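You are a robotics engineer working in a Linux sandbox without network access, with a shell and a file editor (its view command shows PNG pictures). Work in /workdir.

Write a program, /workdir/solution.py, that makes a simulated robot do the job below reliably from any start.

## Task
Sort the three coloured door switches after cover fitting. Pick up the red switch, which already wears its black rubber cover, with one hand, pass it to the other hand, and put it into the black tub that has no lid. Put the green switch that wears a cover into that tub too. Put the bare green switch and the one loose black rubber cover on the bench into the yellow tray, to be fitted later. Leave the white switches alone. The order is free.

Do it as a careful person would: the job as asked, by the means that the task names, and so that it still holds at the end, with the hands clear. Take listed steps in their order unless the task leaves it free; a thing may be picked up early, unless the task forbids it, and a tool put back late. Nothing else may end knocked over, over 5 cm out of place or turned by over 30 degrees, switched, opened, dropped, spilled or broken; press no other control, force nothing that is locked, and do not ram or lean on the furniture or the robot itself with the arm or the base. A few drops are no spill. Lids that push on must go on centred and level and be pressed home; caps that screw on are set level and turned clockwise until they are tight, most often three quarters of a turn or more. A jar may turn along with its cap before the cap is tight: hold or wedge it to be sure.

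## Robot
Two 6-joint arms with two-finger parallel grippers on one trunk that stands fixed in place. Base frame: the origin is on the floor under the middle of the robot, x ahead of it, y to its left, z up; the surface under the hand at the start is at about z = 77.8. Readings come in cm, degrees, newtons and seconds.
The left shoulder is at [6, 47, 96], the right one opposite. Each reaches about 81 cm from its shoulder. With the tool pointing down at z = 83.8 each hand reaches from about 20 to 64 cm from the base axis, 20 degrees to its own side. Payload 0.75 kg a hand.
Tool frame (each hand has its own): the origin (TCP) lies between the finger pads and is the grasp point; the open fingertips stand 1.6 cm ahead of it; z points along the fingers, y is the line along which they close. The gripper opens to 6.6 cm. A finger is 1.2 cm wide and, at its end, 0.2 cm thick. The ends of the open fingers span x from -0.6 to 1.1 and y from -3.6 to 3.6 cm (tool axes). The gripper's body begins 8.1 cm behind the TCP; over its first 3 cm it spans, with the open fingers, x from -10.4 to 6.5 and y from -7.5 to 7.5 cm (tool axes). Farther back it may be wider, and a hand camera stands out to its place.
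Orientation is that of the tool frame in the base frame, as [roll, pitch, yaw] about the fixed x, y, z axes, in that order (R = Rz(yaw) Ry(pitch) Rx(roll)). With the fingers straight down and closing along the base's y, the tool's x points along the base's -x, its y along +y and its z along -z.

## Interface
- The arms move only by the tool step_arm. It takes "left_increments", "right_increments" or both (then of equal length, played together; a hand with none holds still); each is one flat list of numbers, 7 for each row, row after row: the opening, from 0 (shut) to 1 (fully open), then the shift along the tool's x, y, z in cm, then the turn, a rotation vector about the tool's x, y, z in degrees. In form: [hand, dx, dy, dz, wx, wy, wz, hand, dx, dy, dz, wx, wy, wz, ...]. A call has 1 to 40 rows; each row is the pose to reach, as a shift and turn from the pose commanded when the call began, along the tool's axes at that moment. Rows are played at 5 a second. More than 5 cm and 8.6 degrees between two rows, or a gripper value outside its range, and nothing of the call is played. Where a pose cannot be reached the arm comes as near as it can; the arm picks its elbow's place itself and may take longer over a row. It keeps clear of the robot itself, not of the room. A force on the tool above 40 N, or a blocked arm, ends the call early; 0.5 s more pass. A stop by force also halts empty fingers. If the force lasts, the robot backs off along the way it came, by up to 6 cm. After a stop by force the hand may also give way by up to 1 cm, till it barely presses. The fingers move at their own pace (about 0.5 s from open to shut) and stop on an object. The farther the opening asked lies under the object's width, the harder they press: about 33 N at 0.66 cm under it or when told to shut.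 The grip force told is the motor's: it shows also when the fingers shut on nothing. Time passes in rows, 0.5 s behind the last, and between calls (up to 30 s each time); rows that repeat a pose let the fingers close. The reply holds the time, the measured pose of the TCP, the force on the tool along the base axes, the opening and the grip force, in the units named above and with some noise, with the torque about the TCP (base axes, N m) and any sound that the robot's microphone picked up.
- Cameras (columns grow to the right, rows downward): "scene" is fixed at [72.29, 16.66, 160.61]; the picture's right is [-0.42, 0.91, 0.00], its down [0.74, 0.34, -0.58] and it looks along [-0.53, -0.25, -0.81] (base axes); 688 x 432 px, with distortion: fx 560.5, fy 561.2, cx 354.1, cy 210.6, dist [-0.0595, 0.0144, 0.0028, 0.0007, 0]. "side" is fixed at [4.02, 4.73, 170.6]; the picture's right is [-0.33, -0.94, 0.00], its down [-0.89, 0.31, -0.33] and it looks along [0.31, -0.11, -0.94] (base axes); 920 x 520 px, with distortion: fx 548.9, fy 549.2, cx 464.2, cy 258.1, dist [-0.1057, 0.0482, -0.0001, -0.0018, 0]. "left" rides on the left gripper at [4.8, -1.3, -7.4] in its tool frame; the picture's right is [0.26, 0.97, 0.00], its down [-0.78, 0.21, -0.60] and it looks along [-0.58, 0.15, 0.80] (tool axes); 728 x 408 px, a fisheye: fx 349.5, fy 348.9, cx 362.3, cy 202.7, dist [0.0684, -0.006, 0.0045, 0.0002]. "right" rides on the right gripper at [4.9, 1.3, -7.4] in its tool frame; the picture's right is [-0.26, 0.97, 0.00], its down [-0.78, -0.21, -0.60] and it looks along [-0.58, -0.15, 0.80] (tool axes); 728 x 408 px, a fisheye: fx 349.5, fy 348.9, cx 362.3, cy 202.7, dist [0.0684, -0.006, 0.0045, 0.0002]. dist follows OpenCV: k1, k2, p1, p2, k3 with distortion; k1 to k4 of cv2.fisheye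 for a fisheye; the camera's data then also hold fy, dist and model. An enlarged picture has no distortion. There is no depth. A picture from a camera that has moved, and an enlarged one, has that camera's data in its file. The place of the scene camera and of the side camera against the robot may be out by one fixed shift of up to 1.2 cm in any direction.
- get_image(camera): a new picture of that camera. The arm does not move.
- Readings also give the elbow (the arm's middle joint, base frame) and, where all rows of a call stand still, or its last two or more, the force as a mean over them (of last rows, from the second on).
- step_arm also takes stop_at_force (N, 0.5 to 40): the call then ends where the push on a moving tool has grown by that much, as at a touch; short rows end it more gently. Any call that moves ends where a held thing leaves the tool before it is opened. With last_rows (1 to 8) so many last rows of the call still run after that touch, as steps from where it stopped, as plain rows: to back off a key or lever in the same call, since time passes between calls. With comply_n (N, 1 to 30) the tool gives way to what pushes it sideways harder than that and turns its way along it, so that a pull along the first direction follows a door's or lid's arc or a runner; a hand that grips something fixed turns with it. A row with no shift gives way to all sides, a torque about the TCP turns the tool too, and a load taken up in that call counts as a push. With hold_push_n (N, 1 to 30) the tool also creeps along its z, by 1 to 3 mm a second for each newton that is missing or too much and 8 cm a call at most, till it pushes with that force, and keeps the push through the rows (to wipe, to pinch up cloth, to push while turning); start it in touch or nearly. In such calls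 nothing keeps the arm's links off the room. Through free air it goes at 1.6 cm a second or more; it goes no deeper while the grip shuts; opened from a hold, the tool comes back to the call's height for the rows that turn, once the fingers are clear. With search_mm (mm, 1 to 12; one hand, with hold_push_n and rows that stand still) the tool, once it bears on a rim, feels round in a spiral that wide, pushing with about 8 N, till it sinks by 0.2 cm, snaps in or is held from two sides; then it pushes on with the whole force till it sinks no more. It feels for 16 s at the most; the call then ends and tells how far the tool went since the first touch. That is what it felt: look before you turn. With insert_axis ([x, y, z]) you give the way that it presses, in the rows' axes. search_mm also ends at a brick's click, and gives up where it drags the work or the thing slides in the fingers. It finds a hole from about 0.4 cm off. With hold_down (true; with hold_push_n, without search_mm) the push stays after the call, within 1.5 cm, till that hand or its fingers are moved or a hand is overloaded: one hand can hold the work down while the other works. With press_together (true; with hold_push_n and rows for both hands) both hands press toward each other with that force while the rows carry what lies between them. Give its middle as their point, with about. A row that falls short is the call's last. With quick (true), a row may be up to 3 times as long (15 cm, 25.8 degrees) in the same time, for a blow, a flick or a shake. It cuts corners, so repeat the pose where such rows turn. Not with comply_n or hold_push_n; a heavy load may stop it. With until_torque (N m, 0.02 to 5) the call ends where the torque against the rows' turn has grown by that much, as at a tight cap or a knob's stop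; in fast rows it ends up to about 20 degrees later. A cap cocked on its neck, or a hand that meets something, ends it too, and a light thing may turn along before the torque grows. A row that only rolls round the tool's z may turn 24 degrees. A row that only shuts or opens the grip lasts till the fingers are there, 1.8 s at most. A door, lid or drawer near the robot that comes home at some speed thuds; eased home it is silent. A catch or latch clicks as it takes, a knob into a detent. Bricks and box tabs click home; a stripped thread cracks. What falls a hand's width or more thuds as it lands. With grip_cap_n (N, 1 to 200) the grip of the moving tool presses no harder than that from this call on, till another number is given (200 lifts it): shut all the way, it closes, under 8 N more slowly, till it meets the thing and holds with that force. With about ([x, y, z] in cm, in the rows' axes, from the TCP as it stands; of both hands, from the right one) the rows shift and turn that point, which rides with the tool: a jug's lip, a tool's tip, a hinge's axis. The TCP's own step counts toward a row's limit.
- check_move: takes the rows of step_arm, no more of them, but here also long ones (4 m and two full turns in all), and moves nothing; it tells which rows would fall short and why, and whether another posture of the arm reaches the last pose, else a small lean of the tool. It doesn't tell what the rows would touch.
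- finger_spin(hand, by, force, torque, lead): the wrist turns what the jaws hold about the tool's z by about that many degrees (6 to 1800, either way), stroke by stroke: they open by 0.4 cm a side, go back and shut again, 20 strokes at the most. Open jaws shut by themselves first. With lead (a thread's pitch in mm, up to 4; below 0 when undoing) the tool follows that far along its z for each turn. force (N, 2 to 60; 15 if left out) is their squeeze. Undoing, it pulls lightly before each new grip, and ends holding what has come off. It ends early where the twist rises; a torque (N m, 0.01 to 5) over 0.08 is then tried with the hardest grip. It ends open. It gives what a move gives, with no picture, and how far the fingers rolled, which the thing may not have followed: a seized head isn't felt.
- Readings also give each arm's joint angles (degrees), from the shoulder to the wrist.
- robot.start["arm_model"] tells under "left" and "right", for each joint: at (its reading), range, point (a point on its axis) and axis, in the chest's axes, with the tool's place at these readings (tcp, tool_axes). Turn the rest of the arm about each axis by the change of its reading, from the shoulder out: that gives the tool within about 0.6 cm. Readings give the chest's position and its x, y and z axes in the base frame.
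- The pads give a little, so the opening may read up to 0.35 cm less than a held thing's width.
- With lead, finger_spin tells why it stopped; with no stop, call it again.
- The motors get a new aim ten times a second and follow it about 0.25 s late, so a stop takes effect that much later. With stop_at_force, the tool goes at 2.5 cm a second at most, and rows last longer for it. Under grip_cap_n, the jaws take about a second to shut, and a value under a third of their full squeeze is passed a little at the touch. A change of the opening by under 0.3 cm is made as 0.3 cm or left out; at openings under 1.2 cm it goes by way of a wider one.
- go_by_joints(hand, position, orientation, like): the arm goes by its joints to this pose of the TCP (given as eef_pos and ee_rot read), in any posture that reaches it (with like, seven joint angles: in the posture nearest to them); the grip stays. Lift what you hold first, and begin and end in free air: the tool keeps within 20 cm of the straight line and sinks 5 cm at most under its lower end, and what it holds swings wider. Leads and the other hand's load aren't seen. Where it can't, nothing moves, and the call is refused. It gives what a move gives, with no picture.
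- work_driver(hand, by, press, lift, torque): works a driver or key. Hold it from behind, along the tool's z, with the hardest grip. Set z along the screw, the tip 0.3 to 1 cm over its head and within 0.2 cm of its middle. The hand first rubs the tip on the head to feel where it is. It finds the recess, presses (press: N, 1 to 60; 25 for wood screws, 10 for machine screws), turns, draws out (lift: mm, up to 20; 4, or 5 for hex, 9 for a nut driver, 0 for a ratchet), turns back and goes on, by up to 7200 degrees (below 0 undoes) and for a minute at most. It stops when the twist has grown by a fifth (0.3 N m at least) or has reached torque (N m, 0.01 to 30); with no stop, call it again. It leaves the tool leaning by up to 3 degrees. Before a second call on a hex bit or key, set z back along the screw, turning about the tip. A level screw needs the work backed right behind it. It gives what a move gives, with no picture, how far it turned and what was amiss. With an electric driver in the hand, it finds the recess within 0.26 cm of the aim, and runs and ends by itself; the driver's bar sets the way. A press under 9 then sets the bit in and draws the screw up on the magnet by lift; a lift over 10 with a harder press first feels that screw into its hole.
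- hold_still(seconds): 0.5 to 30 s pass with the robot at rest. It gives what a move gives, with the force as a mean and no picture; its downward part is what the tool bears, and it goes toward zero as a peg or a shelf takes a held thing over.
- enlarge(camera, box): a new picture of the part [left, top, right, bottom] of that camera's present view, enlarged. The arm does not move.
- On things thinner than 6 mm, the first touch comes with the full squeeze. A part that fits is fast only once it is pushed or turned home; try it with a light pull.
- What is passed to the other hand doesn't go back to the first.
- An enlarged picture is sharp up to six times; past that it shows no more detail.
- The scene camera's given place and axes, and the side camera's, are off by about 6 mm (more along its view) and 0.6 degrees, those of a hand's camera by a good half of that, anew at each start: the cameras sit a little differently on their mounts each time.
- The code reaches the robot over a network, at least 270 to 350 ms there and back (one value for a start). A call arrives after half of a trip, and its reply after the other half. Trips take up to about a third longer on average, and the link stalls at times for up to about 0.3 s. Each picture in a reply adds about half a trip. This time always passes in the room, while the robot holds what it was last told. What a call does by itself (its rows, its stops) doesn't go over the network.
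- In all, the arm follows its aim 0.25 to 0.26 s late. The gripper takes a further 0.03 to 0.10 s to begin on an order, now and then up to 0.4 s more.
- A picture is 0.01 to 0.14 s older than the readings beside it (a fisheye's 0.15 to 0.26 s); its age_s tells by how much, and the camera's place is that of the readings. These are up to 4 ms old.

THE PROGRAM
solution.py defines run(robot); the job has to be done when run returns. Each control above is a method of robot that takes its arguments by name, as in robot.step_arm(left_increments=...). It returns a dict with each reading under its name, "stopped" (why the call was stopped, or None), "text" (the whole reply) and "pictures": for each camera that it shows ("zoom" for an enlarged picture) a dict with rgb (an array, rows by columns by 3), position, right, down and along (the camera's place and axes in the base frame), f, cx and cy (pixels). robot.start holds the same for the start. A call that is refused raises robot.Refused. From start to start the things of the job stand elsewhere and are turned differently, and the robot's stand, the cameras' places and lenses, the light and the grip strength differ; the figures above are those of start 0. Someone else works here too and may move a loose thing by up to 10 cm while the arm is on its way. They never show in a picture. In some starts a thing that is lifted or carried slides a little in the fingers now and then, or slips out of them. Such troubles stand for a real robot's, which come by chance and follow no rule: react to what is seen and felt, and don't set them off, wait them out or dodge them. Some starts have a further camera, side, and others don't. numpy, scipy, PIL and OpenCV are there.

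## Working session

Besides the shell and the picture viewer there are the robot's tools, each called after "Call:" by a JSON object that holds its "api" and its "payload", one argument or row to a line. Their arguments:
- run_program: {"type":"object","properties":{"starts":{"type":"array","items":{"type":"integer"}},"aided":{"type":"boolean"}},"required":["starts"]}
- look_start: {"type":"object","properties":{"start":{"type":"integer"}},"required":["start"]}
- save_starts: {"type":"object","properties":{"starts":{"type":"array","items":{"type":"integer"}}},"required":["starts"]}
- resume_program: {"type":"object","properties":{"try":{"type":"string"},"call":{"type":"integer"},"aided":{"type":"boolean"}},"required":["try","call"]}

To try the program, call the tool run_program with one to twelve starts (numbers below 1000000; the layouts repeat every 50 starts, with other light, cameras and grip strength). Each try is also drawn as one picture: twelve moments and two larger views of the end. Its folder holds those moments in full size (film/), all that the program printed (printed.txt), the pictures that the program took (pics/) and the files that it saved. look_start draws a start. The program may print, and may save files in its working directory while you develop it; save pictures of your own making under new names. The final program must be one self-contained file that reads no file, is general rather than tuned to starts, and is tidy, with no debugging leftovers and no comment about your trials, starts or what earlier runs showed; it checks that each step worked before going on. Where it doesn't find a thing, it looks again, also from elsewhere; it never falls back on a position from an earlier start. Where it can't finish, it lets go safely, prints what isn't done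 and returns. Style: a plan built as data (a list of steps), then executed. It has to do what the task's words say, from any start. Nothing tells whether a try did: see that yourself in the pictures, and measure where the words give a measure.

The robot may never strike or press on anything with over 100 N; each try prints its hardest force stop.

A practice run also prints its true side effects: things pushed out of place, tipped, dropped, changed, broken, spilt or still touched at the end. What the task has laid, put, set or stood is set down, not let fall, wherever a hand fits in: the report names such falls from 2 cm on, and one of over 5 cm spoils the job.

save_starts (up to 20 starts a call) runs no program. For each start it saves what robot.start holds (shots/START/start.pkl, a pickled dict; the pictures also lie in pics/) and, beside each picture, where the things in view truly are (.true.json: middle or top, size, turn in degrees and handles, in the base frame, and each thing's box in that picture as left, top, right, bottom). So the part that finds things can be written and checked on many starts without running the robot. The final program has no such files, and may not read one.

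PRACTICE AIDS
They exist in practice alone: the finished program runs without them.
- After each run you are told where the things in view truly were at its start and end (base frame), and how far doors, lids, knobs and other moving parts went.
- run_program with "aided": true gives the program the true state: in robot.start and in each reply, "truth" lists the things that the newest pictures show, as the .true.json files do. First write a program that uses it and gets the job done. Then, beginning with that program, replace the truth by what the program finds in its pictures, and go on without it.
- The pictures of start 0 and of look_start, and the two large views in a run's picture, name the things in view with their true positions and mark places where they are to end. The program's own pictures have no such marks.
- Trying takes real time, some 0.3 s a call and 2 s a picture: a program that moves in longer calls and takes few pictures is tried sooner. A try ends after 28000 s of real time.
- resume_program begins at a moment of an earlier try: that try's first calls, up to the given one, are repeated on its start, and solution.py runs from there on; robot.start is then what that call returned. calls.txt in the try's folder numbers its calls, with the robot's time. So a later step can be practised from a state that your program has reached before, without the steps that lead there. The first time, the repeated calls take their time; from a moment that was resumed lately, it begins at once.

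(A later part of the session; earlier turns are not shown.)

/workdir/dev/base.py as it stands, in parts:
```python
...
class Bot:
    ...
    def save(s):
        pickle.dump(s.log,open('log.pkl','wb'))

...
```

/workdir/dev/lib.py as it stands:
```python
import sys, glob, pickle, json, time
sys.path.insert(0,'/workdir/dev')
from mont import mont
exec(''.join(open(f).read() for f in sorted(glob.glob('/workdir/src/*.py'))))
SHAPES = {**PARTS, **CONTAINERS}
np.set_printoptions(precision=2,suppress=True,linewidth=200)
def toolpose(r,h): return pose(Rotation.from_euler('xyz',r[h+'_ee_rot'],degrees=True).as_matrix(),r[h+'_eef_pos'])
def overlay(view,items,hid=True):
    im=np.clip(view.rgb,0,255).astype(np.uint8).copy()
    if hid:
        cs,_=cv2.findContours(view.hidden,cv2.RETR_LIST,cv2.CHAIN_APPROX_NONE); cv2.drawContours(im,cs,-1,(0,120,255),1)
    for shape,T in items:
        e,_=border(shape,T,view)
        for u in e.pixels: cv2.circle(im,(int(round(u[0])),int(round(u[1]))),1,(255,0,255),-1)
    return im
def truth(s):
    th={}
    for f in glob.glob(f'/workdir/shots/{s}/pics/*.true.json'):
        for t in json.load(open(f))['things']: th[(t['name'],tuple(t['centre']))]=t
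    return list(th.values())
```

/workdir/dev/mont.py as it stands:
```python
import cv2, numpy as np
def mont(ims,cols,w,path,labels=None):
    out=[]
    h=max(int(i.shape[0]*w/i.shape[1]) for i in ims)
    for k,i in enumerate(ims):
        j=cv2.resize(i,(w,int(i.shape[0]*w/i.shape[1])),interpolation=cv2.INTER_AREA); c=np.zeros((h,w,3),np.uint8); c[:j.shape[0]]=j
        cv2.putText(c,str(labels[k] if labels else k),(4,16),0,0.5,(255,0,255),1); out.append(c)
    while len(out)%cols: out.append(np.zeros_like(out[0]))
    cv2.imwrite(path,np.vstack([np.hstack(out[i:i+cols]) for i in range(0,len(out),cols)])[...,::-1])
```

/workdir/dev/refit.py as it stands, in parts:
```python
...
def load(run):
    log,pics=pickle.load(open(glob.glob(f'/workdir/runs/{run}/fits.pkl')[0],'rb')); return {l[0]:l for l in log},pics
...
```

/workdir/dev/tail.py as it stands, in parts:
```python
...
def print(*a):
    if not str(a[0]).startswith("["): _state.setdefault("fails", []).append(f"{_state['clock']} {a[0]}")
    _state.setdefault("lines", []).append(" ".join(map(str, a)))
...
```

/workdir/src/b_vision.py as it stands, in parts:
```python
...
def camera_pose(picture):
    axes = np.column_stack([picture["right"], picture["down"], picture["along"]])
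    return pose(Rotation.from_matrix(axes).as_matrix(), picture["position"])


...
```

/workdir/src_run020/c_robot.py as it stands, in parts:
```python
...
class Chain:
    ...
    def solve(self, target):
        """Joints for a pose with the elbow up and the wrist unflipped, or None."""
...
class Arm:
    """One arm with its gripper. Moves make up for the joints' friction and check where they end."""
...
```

Call:
{"api": "run_program", "payload": {
  "starts": [70042,71145,72248,73302,74409,75517,76621,77726,78834,79939],
  "aided": false
}}

```text
start 70042: the program ran to its end; ended at 395 s after 188 calls; force stops 0; side effects: none; picture: runs/023_start70042/film.png
truly, at the start (base frame, cm): red master switch middle [41.1, -13.4, 78.9], turned -90.0 degrees; upper black tub middle [50.5, 5.9, 81.1], turned -90.0 degrees; green master switch middle [50.1, -11.4, 78.9], turned -90.0 degrees; green master switch middle [36.2, 15.6, 78.6], turned -90.0 degrees; yellow rework tray middle [43.2, 28.1, 80.0], turned 25.0 degrees; rubber cover middle [35.0, 5.6, 78.6], turned -90.0 degrees; switch plunger middle [34.3, 17.0, 78.7], slid to 0.0 (shut 0.0, open 0.8); cover's boot middle [35.0, 7.0, 79.6], slid to 0.0 (shut 0.0, open 0.4); cover's boot middle [38.4, -12.0, 78.9], slid to 0.0 (shut 0.0, open 0.4); rubber cover middle [39.4, -13.4, 78.9], turned -90.0 degrees; cover's boot middle [47.4, -10.0, 78.9], slid to 0.0 (shut 0.0, open 0.4); rubber cover middle [48.4, -11.4, 78.9], turned -90.0 degrees
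truly, at the end (base frame, cm): red master switch middle [53.9, 10.0, 79.1], turned -64.0 degrees; upper black tub middle [50.2, 6.0, 81.1], turned -91.0 degrees; green master switch middle [47.0, 7.8, 79.2], turned 30.0 degrees; green master switch middle [41.2, 27.1, 79.0], turned -59.0 degrees; yellow rework tray middle [43.9, 28.3, 80.0], turned 25.0 degrees; rubber cover middle [46.9, 29.2, 79.0], turned -61.0 degrees; switch plunger middle [38.8, 27.3, 79.1], slid to 0.0 (shut 0.0, open 0.8); cover's boot middle [46.3, 30.4, 80.0], slid to 0.0 (shut 0.0, open 0.4); bare door switch middle [60.4, -31.9, 79.8], turned -52.0 degrees; cover's boot middle [50.9, 10.1, 79.6], slid to 0.0 (shut 0.0, open 0.4); bare door switch middle [62.5, -30.2, 78.8], turned 169.0 degrees; rubber cover middle [47.8, 6.3, 79.2], turned 30.0 degrees; rubber cover middle [52.4, 9.3, 79.4], turned -64.0 degrees; bare door switch middle [63.7, -26.8, 78.8], turned 75.0 degrees; bare door switch middle [64.8, -35.1, 80.5], turned -63.0 degrees; cover's boot middle [47.2, 4.7, 79.2], slid to 0.0 (shut 0.0, open 0.4)
truly, parts that move: switch plunger slides from 0 (shut) to 8 (open) mm: 0 at the start, 0 to 0.1 on the way, 0 at the end; cover's boot slides from 0 (shut) to 4 (open) mm: 0 at the start, 0 to 0 on the way, 0 at the end
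All four parts are sorted.

start 71145: the program ran to its end; ended at 392 s after 191 calls; force stops 0; side effects: none; picture: runs/023_start71145/film.png
truly, at the start (base frame, cm): red master switch middle [36.1, -13.4, 78.9], turned -90.0 degrees; upper black tub middle [45.5, 5.9, 81.1], turned -90.0 degrees; green master switch middle [45.1, -11.4, 78.9], turned -90.0 degrees; green master switch middle [31.2, 15.6, 78.6], turned -90.0 degrees; yellow rework tray middle [38.6, 32.1, 80.0], turned -139.0 degrees; rubber cover middle [30.0, 5.6, 78.6], turned -90.0 degrees; cover's boot middle [33.4, -12.0, 78.9], slid to 0.0 (shut 0.0, open 0.4); rubber cover middle [34.4, -13.4, 78.9], turned -90.0 degrees; cover's boot middle [42.4, -10.0, 78.9], slid to 0.0 (shut 0.0, open 0.4); rubber cover middle [43.4, -11.4, 78.9], turned -90.0 degrees; cover's boot middle [30.0, 7.0, 79.6], slid to 0.0 (shut 0.0, open 0.4); switch plunger middle [29.3, 17.0, 78.7], slid to 0.0 (shut 0.0, open 0.8); bare door switch middle [58.3, -22.1, 78.8], turned 70.0 degrees; bare door switch middle [59.9, -23.8, 80.8], turned 90.0 degrees; switch plunger middle [56.5, -27.6, 78.9], slid to 0.0 (shut 0.0, open 0.8); bare door switch middle [61.2, -19.7, 78.8], turned -75.0 degrees
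truly, at the end (base frame, cm): red master switch middle [45.3, 7.8, 79.2], turned -37.0 degrees; upper black tub middle [45.5, 5.6, 81.1], turned -89.0 degrees; green master switch middle [41.1, 5.4, 79.0], turned 90.0 degrees; green master switch middle [36.3, 29.3, 79.0], turned -119.0 degrees; yellow rework tray middle [38.4, 32.1, 80.0], turned -140.0 degrees; rubber cover middle [40.2, 34.1, 79.0], turned -61.0 degrees; switch plunger middle [35.2, 31.5, 79.1], slid to 0.0 (shut 0.0, open 0.8); cover's boot middle [39.5, 35.3, 80.0], slid to 0.0 (shut 0.0, open 0.4); bare door switch middle [55.4, -31.9, 79.8], turned -52.0 degrees; switch plunger middle [56.5, -27.6, 78.9], slid to 0.0 (shut 0.0, open 0.8); switch plunger middle [59.8, -33.3, 81.0], slid to 0.0 (shut 0.0, open 0.8); bare door switch middle [57.5, -30.2, 78.8], turned 169.0 degrees; cover's boot middle [43.6, 6.4, 81.3], slid to 0.0 (shut 0.0, open 0.4); switch plunger middle [60.5, -31.6, 81.1], slid to 0.01 (shut 0.0, open 0.8); bare door switch middle [58.7, -26.8, 78.8], turned 75.0 degrees; bare door switch middle [59.8, -35.1, 80.5], turned -63.0 degrees
truly, parts that move: cover's boot slides from 0 (shut) to 4 (open) mm: 0 at the start, 0 to 0 on the way, 0 at the end; switch plunger slides from 0 (shut) to 8 (open) mm: 0 at the start, 0 to 0.1 on the way, 0.1 at the end
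All four parts are sorted.

start 72248: the program ran to its end; ended at 450 s after 213 calls; force stops 0; side effects: none; picture: runs/023_start72248/film.png
truly, at the start (base frame, cm): red master switch middle [36.1, -23.4, 78.9], turned -90.0 degrees; upper black tub middle [45.5, -4.1, 81.1], turned -90.0 degrees; green master switch middle [45.1, -21.4, 78.9], turned -90.0 degrees; green master switch middle [31.2, 5.6, 78.6], turned -90.0 degrees; yellow rework tray middle [42.0, 28.3, 80.2], turned 141.0 degrees; rubber cover middle [30.0, -4.4, 78.6], turned -90.0 degrees; cover's boot middle [33.4, -22.0, 78.9], slid to 0.0 (shut 0.0, open 0.4); rubber cover middle [34.4, -23.4, 78.9], turned -90.0 degrees; cover's boot middle [42.4, -20.0, 78.9], slid to 0.0 (shut 0.0, open 0.4); rubber cover middle [43.4, -21.4, 78.9], turned -90.0 degrees; switch plunger middle [29.3, 7.0, 78.7], slid to 0.0 (shut 0.0, open 0.8); cover's boot middle [30.0, -3.0, 79.6], slid to 0.0 (shut 0.0, open 0.4); bare door switch middle [58.3, -32.1, 78.8], turned 70.0 degrees; bare door switch middle [59.9, -33.8, 80.8], turned 90.0 degrees; switch plunger middle [56.5, -37.6, 78.9], slid to 0.0 (shut 0.0, open 0.8); bare door switch middle [61.2, -29.7, 78.8], turned -75.0 degrees
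truly, at the end (base frame, cm): red master switch middle [46.7, -0.2, 80.6], turned -25.0 degrees; upper black tub middle [45.4, -4.3, 81.1], turned -89.0 degrees; green master switch middle [42.6, -4.3, 79.2], turned -98.0 degrees; green master switch middle [44.6, 26.0, 79.1], turned -55.0 degrees; yellow rework tray middle [41.9, 27.9, 80.2], turned 143.0 degrees; rubber cover middle [39.1, 28.6, 79.0], turned -87.0 degrees; cover's boot middle [39.1, 30.0, 80.1], slid to 0.0 (shut 0.0, open 0.4); switch plunger middle [42.2, 26.0, 79.3], slid to 0.0 (shut 0.0, open 0.8); bare door switch middle [55.4, -41.9, 79.8], turned -52.0 degrees; switch plunger middle [56.5, -37.6, 78.9], slid to 0.0 (shut 0.0, open 0.8); bare door switch middle [58.7, -36.8, 78.8], turned 75.0 degrees; bare door switch middle [59.9, -33.8, 80.8], turned 90.0 degrees; bare door switch middle [57.5, -40.2, 78.8], turned 169.0 degrees; bare door switch middle [58.3, -32.1, 78.8], turned 70.0 degrees; bare door switch middle [59.2, -38.1, 80.2], turned -103.0 degrees; bare door switch middle [61.0, -38.0, 81.3], turned 101.0 degrees
truly, parts that move: cover's boot slides from 0 (shut) to 4 (open) mm: 0 at the start, 0 to 0.3 on the way, 0 at the end; switch plunger slides from 0 (shut) to 8 (open) mm: 0 at the start, 0 to 0.1 on the way, 0 at the end
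hand_over red switch: the left fingers are not round the red switch
hand_over red switch: the left fingers are not round the red switch
All four parts are sorted.

start 73302: the program ran to its end; ended at 380 s after 186 calls; force stops 0; side effects: none; picture: runs/023_start73302/film.png
truly, at the start (base frame, cm): red master switch middle [36.1, -13.4, 78.9], turned -90.0 degrees; upper black tub middle [45.5, 5.9, 81.1], turned -90.0 degrees; green master switch middle [45.1, -11.4, 78.9], turned -90.0 degrees; green master switch middle [31.2, 15.6, 78.6], turned -90.0 degrees; yellow rework tray middle [43.3, 34.2, 80.2], turned 10.0 degrees; rubber cover middle [30.0, 5.6, 78.6], turned -90.0 degrees; cover's boot middle [33.4, -12.0, 78.9], slid to 0.0 (shut 0.0, open 0.4); rubber cover middle [34.4, -13.4, 78.9], turned -90.0 degrees; cover's boot middle [42.4, -10.0, 78.9], slid to 0.0 (shut 0.0, open 0.4); rubber cover middle [43.4, -11.4, 78.9], turned -90.0 degrees; cover's boot middle [30.0, 7.0, 79.6], slid to 0.0 (shut 0.0, open 0.4); switch plunger middle [29.3, 17.0, 78.7], slid to 0.0 (shut 0.0, open 0.8); bare door switch middle [58.3, -22.1, 78.8], turned 70.0 degrees; bare door switch middle [61.2, -19.7, 78.8], turned -75.0 degrees; bare door switch middle [59.9, -23.8, 80.8], turned 90.0 degrees; bare door switch middle [63.1, -18.3, 79.6], turned 132.0 degrees
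truly, at the end (base frame, cm): red master switch middle [45.8, 9.2, 79.1], turned -28.0 degrees; upper black tub middle [45.4, 5.8, 81.1], turned -90.0 degrees; green master switch middle [42.4, 4.6, 79.1], turned 94.0 degrees; green master switch middle [39.8, 34.6, 79.1], turned 169.0 degrees; yellow rework tray middle [43.3, 34.2, 80.2], turned 10.0 degrees; rubber cover middle [46.7, 34.1, 79.1], turned -91.0 degrees; switch plunger middle [41.5, 36.2, 79.2], slid to 0.0 (shut 0.0, open 0.8); cover's boot middle [46.7, 35.5, 80.1], slid to 0.0 (shut 0.0, open 0.4); bare door switch middle [55.4, -31.9, 79.8], turned -52.0 degrees; switch plunger middle [56.5, -27.6, 78.9], slid to 0.0 (shut 0.0, open 0.8); bare door switch middle [57.5, -30.2, 78.8], turned 169.0 degrees; switch plunger middle [60.5, -31.6, 81.1], slid to 0.01 (shut 0.0, open 0.8); bare door switch middle [58.7, -26.8, 78.8], turned 75.0 degrees; bare door switch middle [59.8, -35.1, 80.5], turned -63.0 degrees; bare door switch middle [62.2, -33.7, 81.1], turned -64.0 degrees; bare door switch middle [62.1, -32.9, 83.2], turned 157.0 degrees
truly, parts that move: cover's boot slides from 0 (shut) to 4 (open) mm: 0 at the start, 0 to 0.1 on the way, 0 at the end; switch plunger slides from 0 (shut) to 8 (open) mm: 0 at the start, 0 to 0.1 on the way, 0.1 at the end
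All four parts are sorted.

start 74409: the program ran to its end; ended at 411 s after 187 calls; force stops 0; side effects: none; picture: runs/023_start74409/film.png
truly, at the start (base frame, cm): red master switch middle [36.1, -18.4, 78.9], turned -90.0 degrees; upper black tub middle [45.5, 0.9, 81.1], turned -90.0 degrees; green master switch middle [45.1, -16.4, 78.9], turned -90.0 degrees; green master switch middle [31.2, 10.6, 78.6], turned -90.0 degrees; yellow rework tray middle [43.8, 28.2, 80.2], turned -173.0 degrees; rubber cover middle [30.0, 0.6, 78.6], turned -90.0 degrees; cover's boot middle [33.4, -17.0, 78.9], slid to 0.0 (shut 0.0, open 0.4); rubber cover middle [34.4, -18.4, 78.9], turned -90.0 degrees; cover's boot middle [42.4, -15.0, 78.9], slid to 0.0 (shut 0.0, open 0.4); rubber cover middle [43.4, -16.4, 78.9], turned -90.0 degrees; cover's boot middle [30.0, 2.0, 79.6], slid to 0.0 (shut 0.0, open 0.4); switch plunger middle [29.3, 12.0, 78.7], slid to 0.0 (shut 0.0, open 0.8); bare door switch middle [58.3, -27.1, 78.8], turned 70.0 degrees; bare door switch middle [59.9, -28.8, 80.8], turned 90.0 degrees; bare door switch middle [61.2, -24.7, 78.8], turned -75.0 degrees; bare door switch middle [58.7, -31.8, 78.8], turned 75.0 degrees
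truly, at the end (base frame, cm): red master switch middle [46.3, 5.6, 80.1], turned -11.0 degrees; upper black tub middle [45.4, 0.8, 81.1], turned -90.0 degrees; green master switch middle [40.8, 2.2, 79.2], turned 91.0 degrees; green master switch middle [41.4, 26.9, 79.1], turned -153.0 degrees; yellow rework tray middle [43.8, 28.2, 80.2], turned -173.0 degrees; rubber cover middle [46.8, 29.1, 79.1], turned -91.0 degrees; switch plunger middle [41.8, 29.3, 79.2], slid to 0.0 (shut 0.0, open 0.8); cover's boot middle [46.8, 30.5, 80.1], slid to 0.0 (shut 0.0, open 0.4); bare door switch middle [55.4, -36.9, 79.8], turned -52.0 degrees; bare door switch middle [57.5, -35.2, 78.8], turned 169.0 degrees; bare door switch middle [58.7, -31.8, 78.8], turned 75.0 degrees; bare door switch middle [59.2, -33.1, 80.2], turned -103.0 degrees; bare door switch middle [59.9, -28.8, 80.8], turned 90.0 degrees; bare door switch middle [59.8, -40.1, 80.5], turned -63.0 degrees; bare door switch middle [58.3, -27.1, 78.8], turned 70.0 degrees; bare door switch middle [62.1, -37.9, 83.2], turned 157.0 degrees
truly, parts that move: cover's boot slides from 0 (shut) to 4 (open) mm: 0 at the start, 0 to 0.3 on the way, 0 at the end; switch plunger slides from 0 (shut) to 8 (open) mm: 0 at the start, 0 to 0.1 on the way, 0 at the end
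All four parts are sorted.

start 75517: the program ran to its end; ended at 375 s after 185 calls; force stops 0; side effects: none; picture: runs/023_start75517/film.png
truly, at the start (base frame, cm): red master switch middle [36.1, -23.4, 78.9], turned -90.0 degrees; upper black tub middle [45.5, -4.1, 81.1], turned -90.0 degrees; green master switch middle [45.1, -21.4, 78.9], turned -90.0 degrees; green master switch middle [31.2, 5.6, 78.6], turned -90.0 degrees; yellow rework tray middle [44.1, 20.2, 80.2], turned -19.0 degrees; rubber cover middle [30.0, -4.4, 78.6], turned -90.0 degrees; switch plunger middle [29.3, 7.0, 78.7], slid to 0.0 (shut 0.0, open 0.8); cover's boot middle [33.4, -22.0, 78.9], slid to 0.0 (shut 0.0, open 0.4); rubber cover middle [34.4, -23.4, 78.9], turned -90.0 degrees; cover's boot middle [42.4, -20.0, 78.9], slid to 0.0 (shut 0.0, open 0.4); cover's boot middle [30.0, -3.0, 79.6], slid to 0.0 (shut 0.0, open 0.4); rubber cover middle [43.4, -21.4, 78.9], turned -90.0 degrees; bare door switch middle [58.3, -32.1, 78.8], turned 70.0 degrees; bare door switch middle [59.9, -33.8, 80.8], turned 90.0 degrees; switch plunger middle [56.5, -37.6, 78.9], slid to 0.0 (shut 0.0, open 0.8); switch plunger middle [53.4, -41.3, 78.6], slid to 0.01 (shut 0.0, open 0.8)
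truly, at the end (base frame, cm): red master switch middle [47.2, -2.1, 79.0], turned -67.0 degrees; upper black tub middle [45.5, -4.3, 81.1], turned -90.0 degrees; green master switch middle [42.0, -4.6, 79.2], turned -178.0 degrees; green master switch middle [47.1, 19.6, 79.1], turned -26.0 degrees; yellow rework tray middle [43.9, 20.6, 80.2], turned -21.0 degrees; rubber cover middle [40.9, 21.7, 79.0], turned -86.0 degrees; cover's boot middle [40.8, 23.1, 80.1], slid to 0.0 (shut 0.0, open 0.4); switch plunger middle [45.0, 18.4, 79.3], slid to 0.0 (shut 0.0, open 0.8); bare door switch middle [55.4, -41.9, 79.8], turned -52.0 degrees; bare door switch middle [58.7, -36.8, 78.8], turned 75.0 degrees; bare door switch middle [59.9, -33.8, 80.8], turned 90.0 degrees; bare door switch middle [57.5, -40.2, 78.8], turned 169.0 degrees; bare door switch middle [58.3, -32.1, 78.8], turned 70.0 degrees; bare door switch middle [59.2, -38.1, 80.2], turned -103.0 degrees; bare door switch middle [61.0, -38.0, 81.3], turned 101.0 degrees; bare door switch middle [59.8, -45.1, 80.5], turned -63.0 degrees
truly, parts that move: switch plunger slides from 0 (shut) to 8 (open) mm: 0 at the start, 0 to 0.1 on the way, 0 at the end; cover's boot slides from 0 (shut) to 4 (open) mm: 0 at the start, 0 to 0 on the way, 0 at the end
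All four parts are sorted.

start 76621: the program ran to its end; ended at 366 s after 185 calls; force stops 0; side effects: none; picture: runs/023_start76621/film.png
truly, at the start (base frame, cm): red master switch middle [36.1, -18.4, 78.9], turned -90.0 degrees; upper black tub middle [45.5, 0.9, 81.1], turned -90.0 degrees; green master switch middle [45.1, -16.4, 78.9], turned -90.0 degrees; green master switch middle [31.2, 10.6, 78.6], turned -90.0 degrees; yellow rework tray middle [44.9, 24.9, 80.0], turned 86.0 degrees; rubber cover middle [30.0, 0.6, 78.6], turned -90.0 degrees; switch plunger middle [29.3, 12.0, 78.7], slid to 0.0 (shut 0.0, open 0.8); cover's boot middle [30.0, 2.0, 79.6], slid to 0.0 (shut 0.0, open 0.4); cover's boot middle [33.4, -17.0, 78.9], slid to 0.0 (shut 0.0, open 0.4); rubber cover middle [34.4, -18.4, 78.9], turned -90.0 degrees; rubber cover middle [43.4, -16.4, 78.9], turned -90.0 degrees; bare door switch middle [58.3, -27.1, 78.8], turned 70.0 degrees; bare door switch middle [59.9, -28.7, 80.8], turned 90.0 degrees; bare door switch middle [55.4, -36.8, 79.8], turned -52.0 degrees; bare door switch middle [58.7, -31.7, 78.8], turned 75.0 degrees; bare door switch middle [62.0, -26.5, 80.1], turned 102.0 degrees
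truly, at the end (base frame, cm): red master switch middle [47.0, 5.4, 80.1], turned -27.0 degrees; upper black tub middle [45.4, 0.9, 81.1], turned -90.0 degrees; green master switch middle [41.9, 0.7, 79.0], turned 177.0 degrees; green master switch middle [44.2, 21.5, 79.0], turned -96.0 degrees; yellow rework tray middle [45.1, 24.6, 80.0], turned 87.0 degrees; rubber cover middle [45.3, 27.5, 79.0], turned 176.0 degrees; switch plunger middle [42.4, 23.1, 79.1], slid to 0.0 (shut 0.0, open 0.8); cover's boot middle [46.7, 27.4, 80.0], slid to 0.0 (shut 0.0, open 0.4); bare door switch middle [55.4, -36.8, 79.8], turned -52.0 degrees; bare door switch middle [57.5, -35.1, 78.8], turned 169.0 degrees; bare door switch middle [58.7, -31.7, 78.8], turned 75.0 degrees; bare door switch middle [59.2, -33.1, 80.2], turned -103.0 degrees; bare door switch middle [59.9, -28.7, 80.8], turned 90.0 degrees; bare door switch middle [59.8, -40.1, 80.5], turned -63.0 degrees; bare door switch middle [58.3, -27.1, 78.8], turned 70.0 degrees; bare door switch middle [62.1, -37.8, 83.2], turned 157.0 degrees
truly, parts that move: switch plunger slides from 0 (shut) to 8 (open) mm: 0 at the start, 0 to 0.1 on the way, 0 at the end; cover's boot slides from 0 (shut) to 4 (open) mm: 0 at the start, 0 to 0.2 on the way, 0 at the end
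All four parts are sorted.

start 77726: the program ran to its end; ended at 390 s after 183 calls; force stops 0; side effects: none; picture: runs/023_start77726/film.png
truly, at the start (base frame, cm): red master switch middle [36.1, -23.4, 78.9], turned -90.0 degrees; upper black tub middle [45.5, -4.1, 81.1], turned -90.0 degrees; green master switch middle [45.1, -21.4, 78.9], turned -90.0 degrees; green master switch middle [31.2, 5.6, 78.6], turned -90.0 degrees; yellow rework tray middle [42.2, 25.9, 80.0], turned -82.0 degrees; rubber cover middle [30.0, -4.4, 78.6], turned -90.0 degrees; switch plunger middle [29.3, 7.0, 78.7], slid to 0.0 (shut 0.0, open 0.8); cover's boot middle [30.0, -3.0, 79.6], slid to 0.0 (shut 0.0, open 0.4); cover's boot middle [33.4, -22.0, 78.9], slid to 0.0 (shut 0.0, open 0.4); rubber cover middle [34.4, -23.4, 78.9], turned -90.0 degrees; cover's boot middle [42.4, -20.0, 78.9], slid to 0.0 (shut 0.0, open 0.4); rubber cover middle [43.4, -21.4, 78.9], turned -90.0 degrees; switch plunger middle [64.2, -3.1, 78.9], slid to 0.0 (shut 0.0, open 0.8); bare door switch middle [65.3, -1.0, 78.8], turned 7.0 degrees; rubber cover middle [64.8, 33.9, 79.2], turned -140.0 degrees
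truly, at the end (base frame, cm): red master switch middle [47.4, -2.4, 79.0], turned -70.0 degrees; upper black tub middle [45.5, -4.2, 81.1], turned -90.0 degrees; green master switch middle [42.4, -4.8, 79.2], turned 175.0 degrees; green master switch middle [42.1, 22.9, 79.0], turned -89.0 degrees; yellow rework tray middle [42.0, 26.0, 80.0], turned -82.0 degrees; rubber cover middle [42.4, 29.4, 79.0], turned 5.0 degrees; cover's boot middle [41.0, 29.3, 80.0], slid to 0.0 (shut 0.0, open 0.4); switch plunger middle [40.1, 24.2, 79.1], slid to 0.0 (shut 0.0, open 0.8); bare door switch middle [55.4, -41.8, 79.8], turned -52.0 degrees; switch plunger middle [56.5, -37.6, 78.9], slid to 0.0 (shut 0.0, open 0.8); bare door switch middle [58.7, -36.7, 78.8], turned 75.0 degrees; bare door switch middle [59.9, -33.7, 80.8], turned 90.0 degrees; bare door switch middle [57.5, -40.1, 78.8], turned 169.0 degrees; bare door switch middle [58.3, -32.1, 78.8], turned 70.0 degrees; bare door switch middle [59.2, -38.1, 80.2], turned -103.0 degrees; switch plunger middle [60.5, -41.6, 81.1], slid to 0.01 (shut 0.0, open 0.8)
truly, parts that move: switch plunger slides from 0 (shut) to 8 (open) mm: 0 at the start, 0 to 0.1 on the way, 0.1 at the end; cover's boot slides from 0 (shut) to 4 (open) mm: 0 at the start, 0 to 0 on the way, 0 at the end
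All four parts are sorted.

start 78834: the program ran to its end; ended at 378 s after 182 calls; force stops 0; side effects: none; picture: runs/023_start78834/film.png
truly, at the start (base frame, cm): red master switch middle [36.1, -13.4, 78.9], turned -90.0 degrees; upper black tub middle [45.5, 5.9, 81.1], turned -90.0 degrees; green master switch middle [45.1, -11.4, 78.9], turned -90.0 degrees; green master switch middle [31.2, 15.6, 78.6], turned -90.0 degrees; yellow rework tray middle [41.0, 32.7, 80.0], turned 147.0 degrees; rubber cover middle [30.0, 5.6, 78.6], turned -90.0 degrees; switch plunger middle [29.3, 17.0, 78.7], slid to 0.0 (shut 0.0, open 0.8); cover's boot middle [30.0, 7.0, 79.6], slid to 0.0 (shut 0.0, open 0.4); cover's boot middle [33.4, -12.0, 78.9], slid to 0.0 (shut 0.0, open 0.4); rubber cover middle [34.4, -13.4, 78.9], turned -90.0 degrees; cover's boot middle [42.4, -10.0, 78.9], slid to 0.0 (shut 0.0, open 0.4); rubber cover middle [43.4, -11.4, 78.9], turned -90.0 degrees; switch plunger middle [64.2, 6.9, 78.9], slid to 0.0 (shut 0.0, open 0.8); bare door switch middle [65.3, 9.0, 78.8], turned 7.0 degrees
truly, at the end (base frame, cm): red master switch middle [46.4, 7.8, 79.0], turned -69.0 degrees; upper black tub middle [45.5, 5.6, 81.1], turned -89.0 degrees; green master switch middle [41.5, 7.1, 79.2], turned 89.0 degrees; green master switch middle [43.6, 30.4, 79.0], turned -56.0 degrees; yellow rework tray middle [41.2, 32.8, 80.0], turned 147.0 degrees; rubber cover middle [38.3, 34.2, 79.0], turned -121.0 degrees; cover's boot middle [39.0, 35.4, 80.0], slid to 0.0 (shut 0.0, open 0.4); switch plunger middle [41.2, 30.4, 79.1], slid to 0.0 (shut 0.0, open 0.8); bare door switch middle [55.4, -31.9, 79.8],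 turned -52.0 degrees; switch plunger middle [56.5, -27.6, 78.9], slid to 0.0 (shut 0.0, open 0.8); bare door switch middle [57.5, -30.2, 78.8], turned 169.0 degrees; switch plunger middle [60.5, -31.6, 81.1], slid to 0.01 (shut 0.0, open 0.8); bare door switch middle [58.7, -26.8, 78.8], turned 75.0 degrees; bare door switch middle [59.8, -35.1, 80.5], turned -63.0 degrees; cover's boot middle [46.6, 7.3, 82.0], slid to 0.0 (shut 0.0, open 0.4); switch plunger middle [59.9, -36.9, 79.7], slid to 0.0 (shut 0.0, open 0.8)
truly, parts that move: switch plunger slides from 0 (shut) to 8 (open) mm: 0 at the start, 0 to 0.1 on the way, 0 at the end; cover's boot slides from 0 (shut) to 4 (open) mm: 0 at the start, 0 to 0 on the way, 0 at the end
All four parts are sorted.

start 79939: the program ran to its end; ended at 428 s after 194 calls; force stops 0; side effects: none; picture: runs/023_start79939/film.png
truly, at the start (base frame, cm): red master switch middle [36.1, -13.4, 78.9], turned -90.0 degrees; upper black tub middle [45.5, 5.9, 81.1], turned -90.0 degrees; green master switch middle [45.1, -11.4, 78.9], turned -90.0 degrees; green master switch middle [31.2, 15.6, 78.6], turned -90.0 degrees; yellow rework tray middle [37.5, 35.6, 80.0], turned 21.0 degrees; rubber cover middle [30.0, 5.6, 78.6], turned -90.0 degrees; cover's boot middle [33.4, -12.0, 78.9], slid to 0.0 (shut 0.0, open 0.4); rubber cover middle [34.4, -13.4, 78.9], turned -90.0 degrees; cover's boot middle [42.4, -10.0, 78.9], slid to 0.0 (shut 0.0, open 0.4); rubber cover middle [43.4, -11.4, 78.9], turned -90.0 degrees; cover's boot middle [30.0, 7.0, 79.6], slid to 0.0 (shut 0.0, open 0.4); switch plunger middle [29.3, 17.0, 78.7], slid to 0.0 (shut 0.0, open 0.8); bare door switch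 middle [58.3, -22.1, 78.8], turned 70.0 degrees; switch plunger middle [56.5, -27.6, 78.9], slid to 0.0 (shut 0.0, open 0.8); bare door switch middle [59.9, -23.8, 80.8], turned 90.0 degrees; switch plunger middle [53.4, -31.3, 78.6], slid to 0.01 (shut 0.0, open 0.8)
truly, at the end (base frame, cm): red master switch middle [46.9, 8.4, 79.0], turned -70.0 degrees; upper black tub middle [45.4, 5.8, 81.1], turned -90.0 degrees; green master switch middle [42.0, 5.2, 79.2], turned 87.0 degrees; green master switch middle [35.3, 34.6, 79.0], turned -150.0 degrees; yellow rework tray middle [37.7, 35.8, 80.0], turned 21.0 degrees; rubber cover middle [39.8, 38.2, 79.0], turned -118.0 degrees; switch plunger middle [35.5, 37.0, 79.1], slid to 0.0 (shut 0.0, open 0.8); cover's boot middle [40.4, 39.4, 80.0], slid to 0.0 (shut 0.0, open 0.4); bare door switch middle [55.4, -31.9, 79.8], turned -52.0 degrees; switch plunger middle [56.5, -27.6, 78.9], slid to 0.0 (shut 0.0, open 0.8); cover's boot middle [47.0, 7.8, 82.0], slid to 0.0 (shut 0.0, open 0.4); bare door switch middle [58.7, -26.8, 78.8], turned 75.0 degrees; bare door switch middle [59.8, -35.1, 80.5], turned -63.0 degrees; bare door switch middle [62.2, -33.7, 81.1], turned -64.0 degrees; bare door switch middle [62.1, -32.9, 83.2], turned 157.0 degrees; bare door switch middle [59.2, -28.1, 80.2], turned -103.0 degrees
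truly, parts that move: cover's boot slides from 0 (shut) to 4 (open) mm: 0 at the start, 0 to 0 on the way, 0 at the end; switch plunger slides from 0 (shut) to 8 (open) mm: 0 at the start, 0 to 0.1 on the way, 0 at the end
All four parts are sorted.
```

```bash
cd /workdir; python3 - <<'EOF'
import json, numpy as np, glob, os, pickle, sys
sys.path.insert(0,'dev')
from lib import *
from PIL import Image, ImageDraw
st=pickle.load(open('shots/0/start.pkl','rb'))
class R: start=st
arm=Arm(R,'left'); told=inv(arm.tool)@camera_pose(st['pictures']['left'])
D='runs/023_start72248/pics/'
fs=[f for f in sorted(glob.glob(D+'*_zoom.png')) if json.load(open(f[:-3]+'json'))['position'][2]<125][-16:]
out=Image.new('RGB',(4*420,4*420))
for i,f in enumerate(fs):
    j=json.load(open(f[:-3]+'json')); T=camera_pose(j)@inv(told)
    print(os.path.basename(f), T[:3,3], 'z',T[:3,2],'x',T[:3,0], arm.chain.solve(T))
    im=Image.open(f).convert('RGB').resize((420,420)); ImageDraw.Draw(im).text((4,4),os.path.basename(f),fill='yellow'); out.paste(im,(420*(i%4),420*(i//4)))
out.save('view/a.png')
EOF
tail -75 runs/023_start72248/calls.txt | tr '\n' ';'
```

```text
165_zoom.png [ 34.72 -25.55  79.5 ] z [-0.02  0.15 -0.99] x [0.52 0.85 0.12] None
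169_zoom.png [ 34.71 -25.67  88.72] z [-0.01  0.16 -0.99] x [0.52 0.85 0.13] None
175_zoom.png [27.3   9.14 98.37] z [-0.   -0.76 -0.64] x [-1.   -0.01  0.02] [ 46.62  -1.75 121.57  61.68  36.8    3.68]
177_zoom.png [31.63  6.2  95.61] z [ 0.03 -0.76 -0.65] x [-1.   -0.01 -0.03] [ 45.57   8.91 113.76  65.05  34.56  -3.49]
180_zoom.png [31.34  3.72 93.17] z [ 0.01 -0.77 -0.64] x [-1.    0.01 -0.04] [ 48.14  14.39 111.44  70.08  32.25  -8.79]
182_zoom.png [31.49  1.93 91.69] z [ 0.01 -0.77 -0.64] x [-1.    0.01 -0.04] [ 49.74  18.26 108.83  72.33  30.61 -10.32]
189_zoom.png [27.47  9.38 97.93] z [-0.   -0.76 -0.65] x [-1.   -0.02  0.03] [ 46.24  -1.41 121.83  61.58  36.82   4.09]
191_zoom.png [31.68  6.26 95.59] z [ 0.02 -0.76 -0.64] x [-1.    0.   -0.04] [ 45.31   9.01 113.73  65.34  34.98  -4.59]
193_zoom.png [31.37  3.73 92.96] z [ 0.01 -0.77 -0.64] x [-1.    0.02 -0.04] [ 47.96  14.76 111.48  70.86  32.55  -9.77]
195_zoom.png [31.47  1.92 91.48] z [ 0.01 -0.77 -0.64] x [-1.    0.02 -0.04] [ 49.71  18.54 108.97  73.23  30.61 -11.57]
205_zoom.png [ 32.34   7.23 103.93] z [-0.01 -0.62 -0.79] x [ 1.    0.02 -0.03] [  45.99    5.21   95.75   32.38   54.5  -145.58]
208_zoom.png [ 30.06   4.82 100.68] z [ 0.1  -0.65 -0.75] x [0.99 0.05 0.09] [  52.97    4.28  104.65   30.71   37.53 -145.33]
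210_zoom.png [30.04  2.24 97.68] z [ 0.13 -0.68 -0.73] x [0.99 0.05 0.13] [  55.66    9.04  105.6    34.44   28.66 -149.23]
213_zoom.png [30.56  1.06 96.51] z [ 0.11 -0.62 -0.77] x [0.99 0.07 0.08] [  56.27   13.31   99.89   27.86   33.21 -140.53]
221_zoom.png [30.58  0.93 96.35] z [ 0.11 -0.62 -0.78] x [0.99 0.07 0.08] [  56.34   13.63   99.74   27.89   33.03 -140.41]
226_zoom.png [46.89 -2.85 91.49] z [ 0.29 -0.29 -0.91] x [-0.05 -0.96  0.29] [ 51.52  48.3   45.1   -3.13  62.57 142.2 ]
139 267.9 s step_arm;140 269.4 s step_arm;141 272.3 s step_arm;142 272.7 s enlarge;143 278.4 s step_arm;144 279.9 s step_arm;145 286.5 s step_arm;146 288.0 s step_arm;147 288.4 s enlarge;148 291.7 s step_arm;149 292.0 s enlarge;150 294.8 s step_arm;151 295.2 s enlarge;152 298.1 s step_arm;153 298.5 s enlarge;154 302.4 s step_arm;155 303.5 s step_arm;156 304.7 s step_arm;157 311.6 s step_arm;158 317.9 s step_arm;159 318.3 s enlarge;160 321.5 s step_arm;161 321.9 s enlarge;162 324.6 s step_arm;163 325.0 s enlarge;164 327.9 s step_arm;165 328.3 s enlarge;166 332.0 s step_arm;167 333.1 s step_arm;168 334.2 s step_arm;169 341.1 s step_arm;170 343.4 s step_arm;171 351.2 s step_arm;172 358.6 s step_arm;173 359.0 s enlarge;174 362.2 s step_arm;175 363.7 s step_arm;176 364.1 s enlarge;177 366.8 s step_arm;178 367.2 s enlarge;179 369.9 s step_arm;180 370.3 s enlarge;181 373.0 s step_arm;182 374.5 s step_arm;183 376.0 s step_arm;184 379.5 s step_arm;185 387.2 s step_arm;186 390.3 s step_arm;187 390.7 s enlarge;188 401.3 s step_arm;189 409.0 s step_arm;190 415.1 s step_arm;191 415.5 s enlarge;192 416.3 s get_image;193 416.9 s get_image;194 420.3 s step_arm;195 421.8 s step_arm;196 423.9 s step_arm;197 425.7 s step_arm;198 427.4 s step_arm;199 428.6 s step_arm;200 430.2 s step_arm;201 431.9 s step_arm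;202 434.2 s step_arm;203 435.6 s step_arm;204 443.4 s step_arm;205 443.7 s get_image;206 444.3 s get_image;207 445.0 s get_image;208 445.6 s get_image;209 446.3 s get_image;210 446.9 s get_image;211 447.5 s enlarge;212 449.3 s get_image;213 450.0 s get_image;
```

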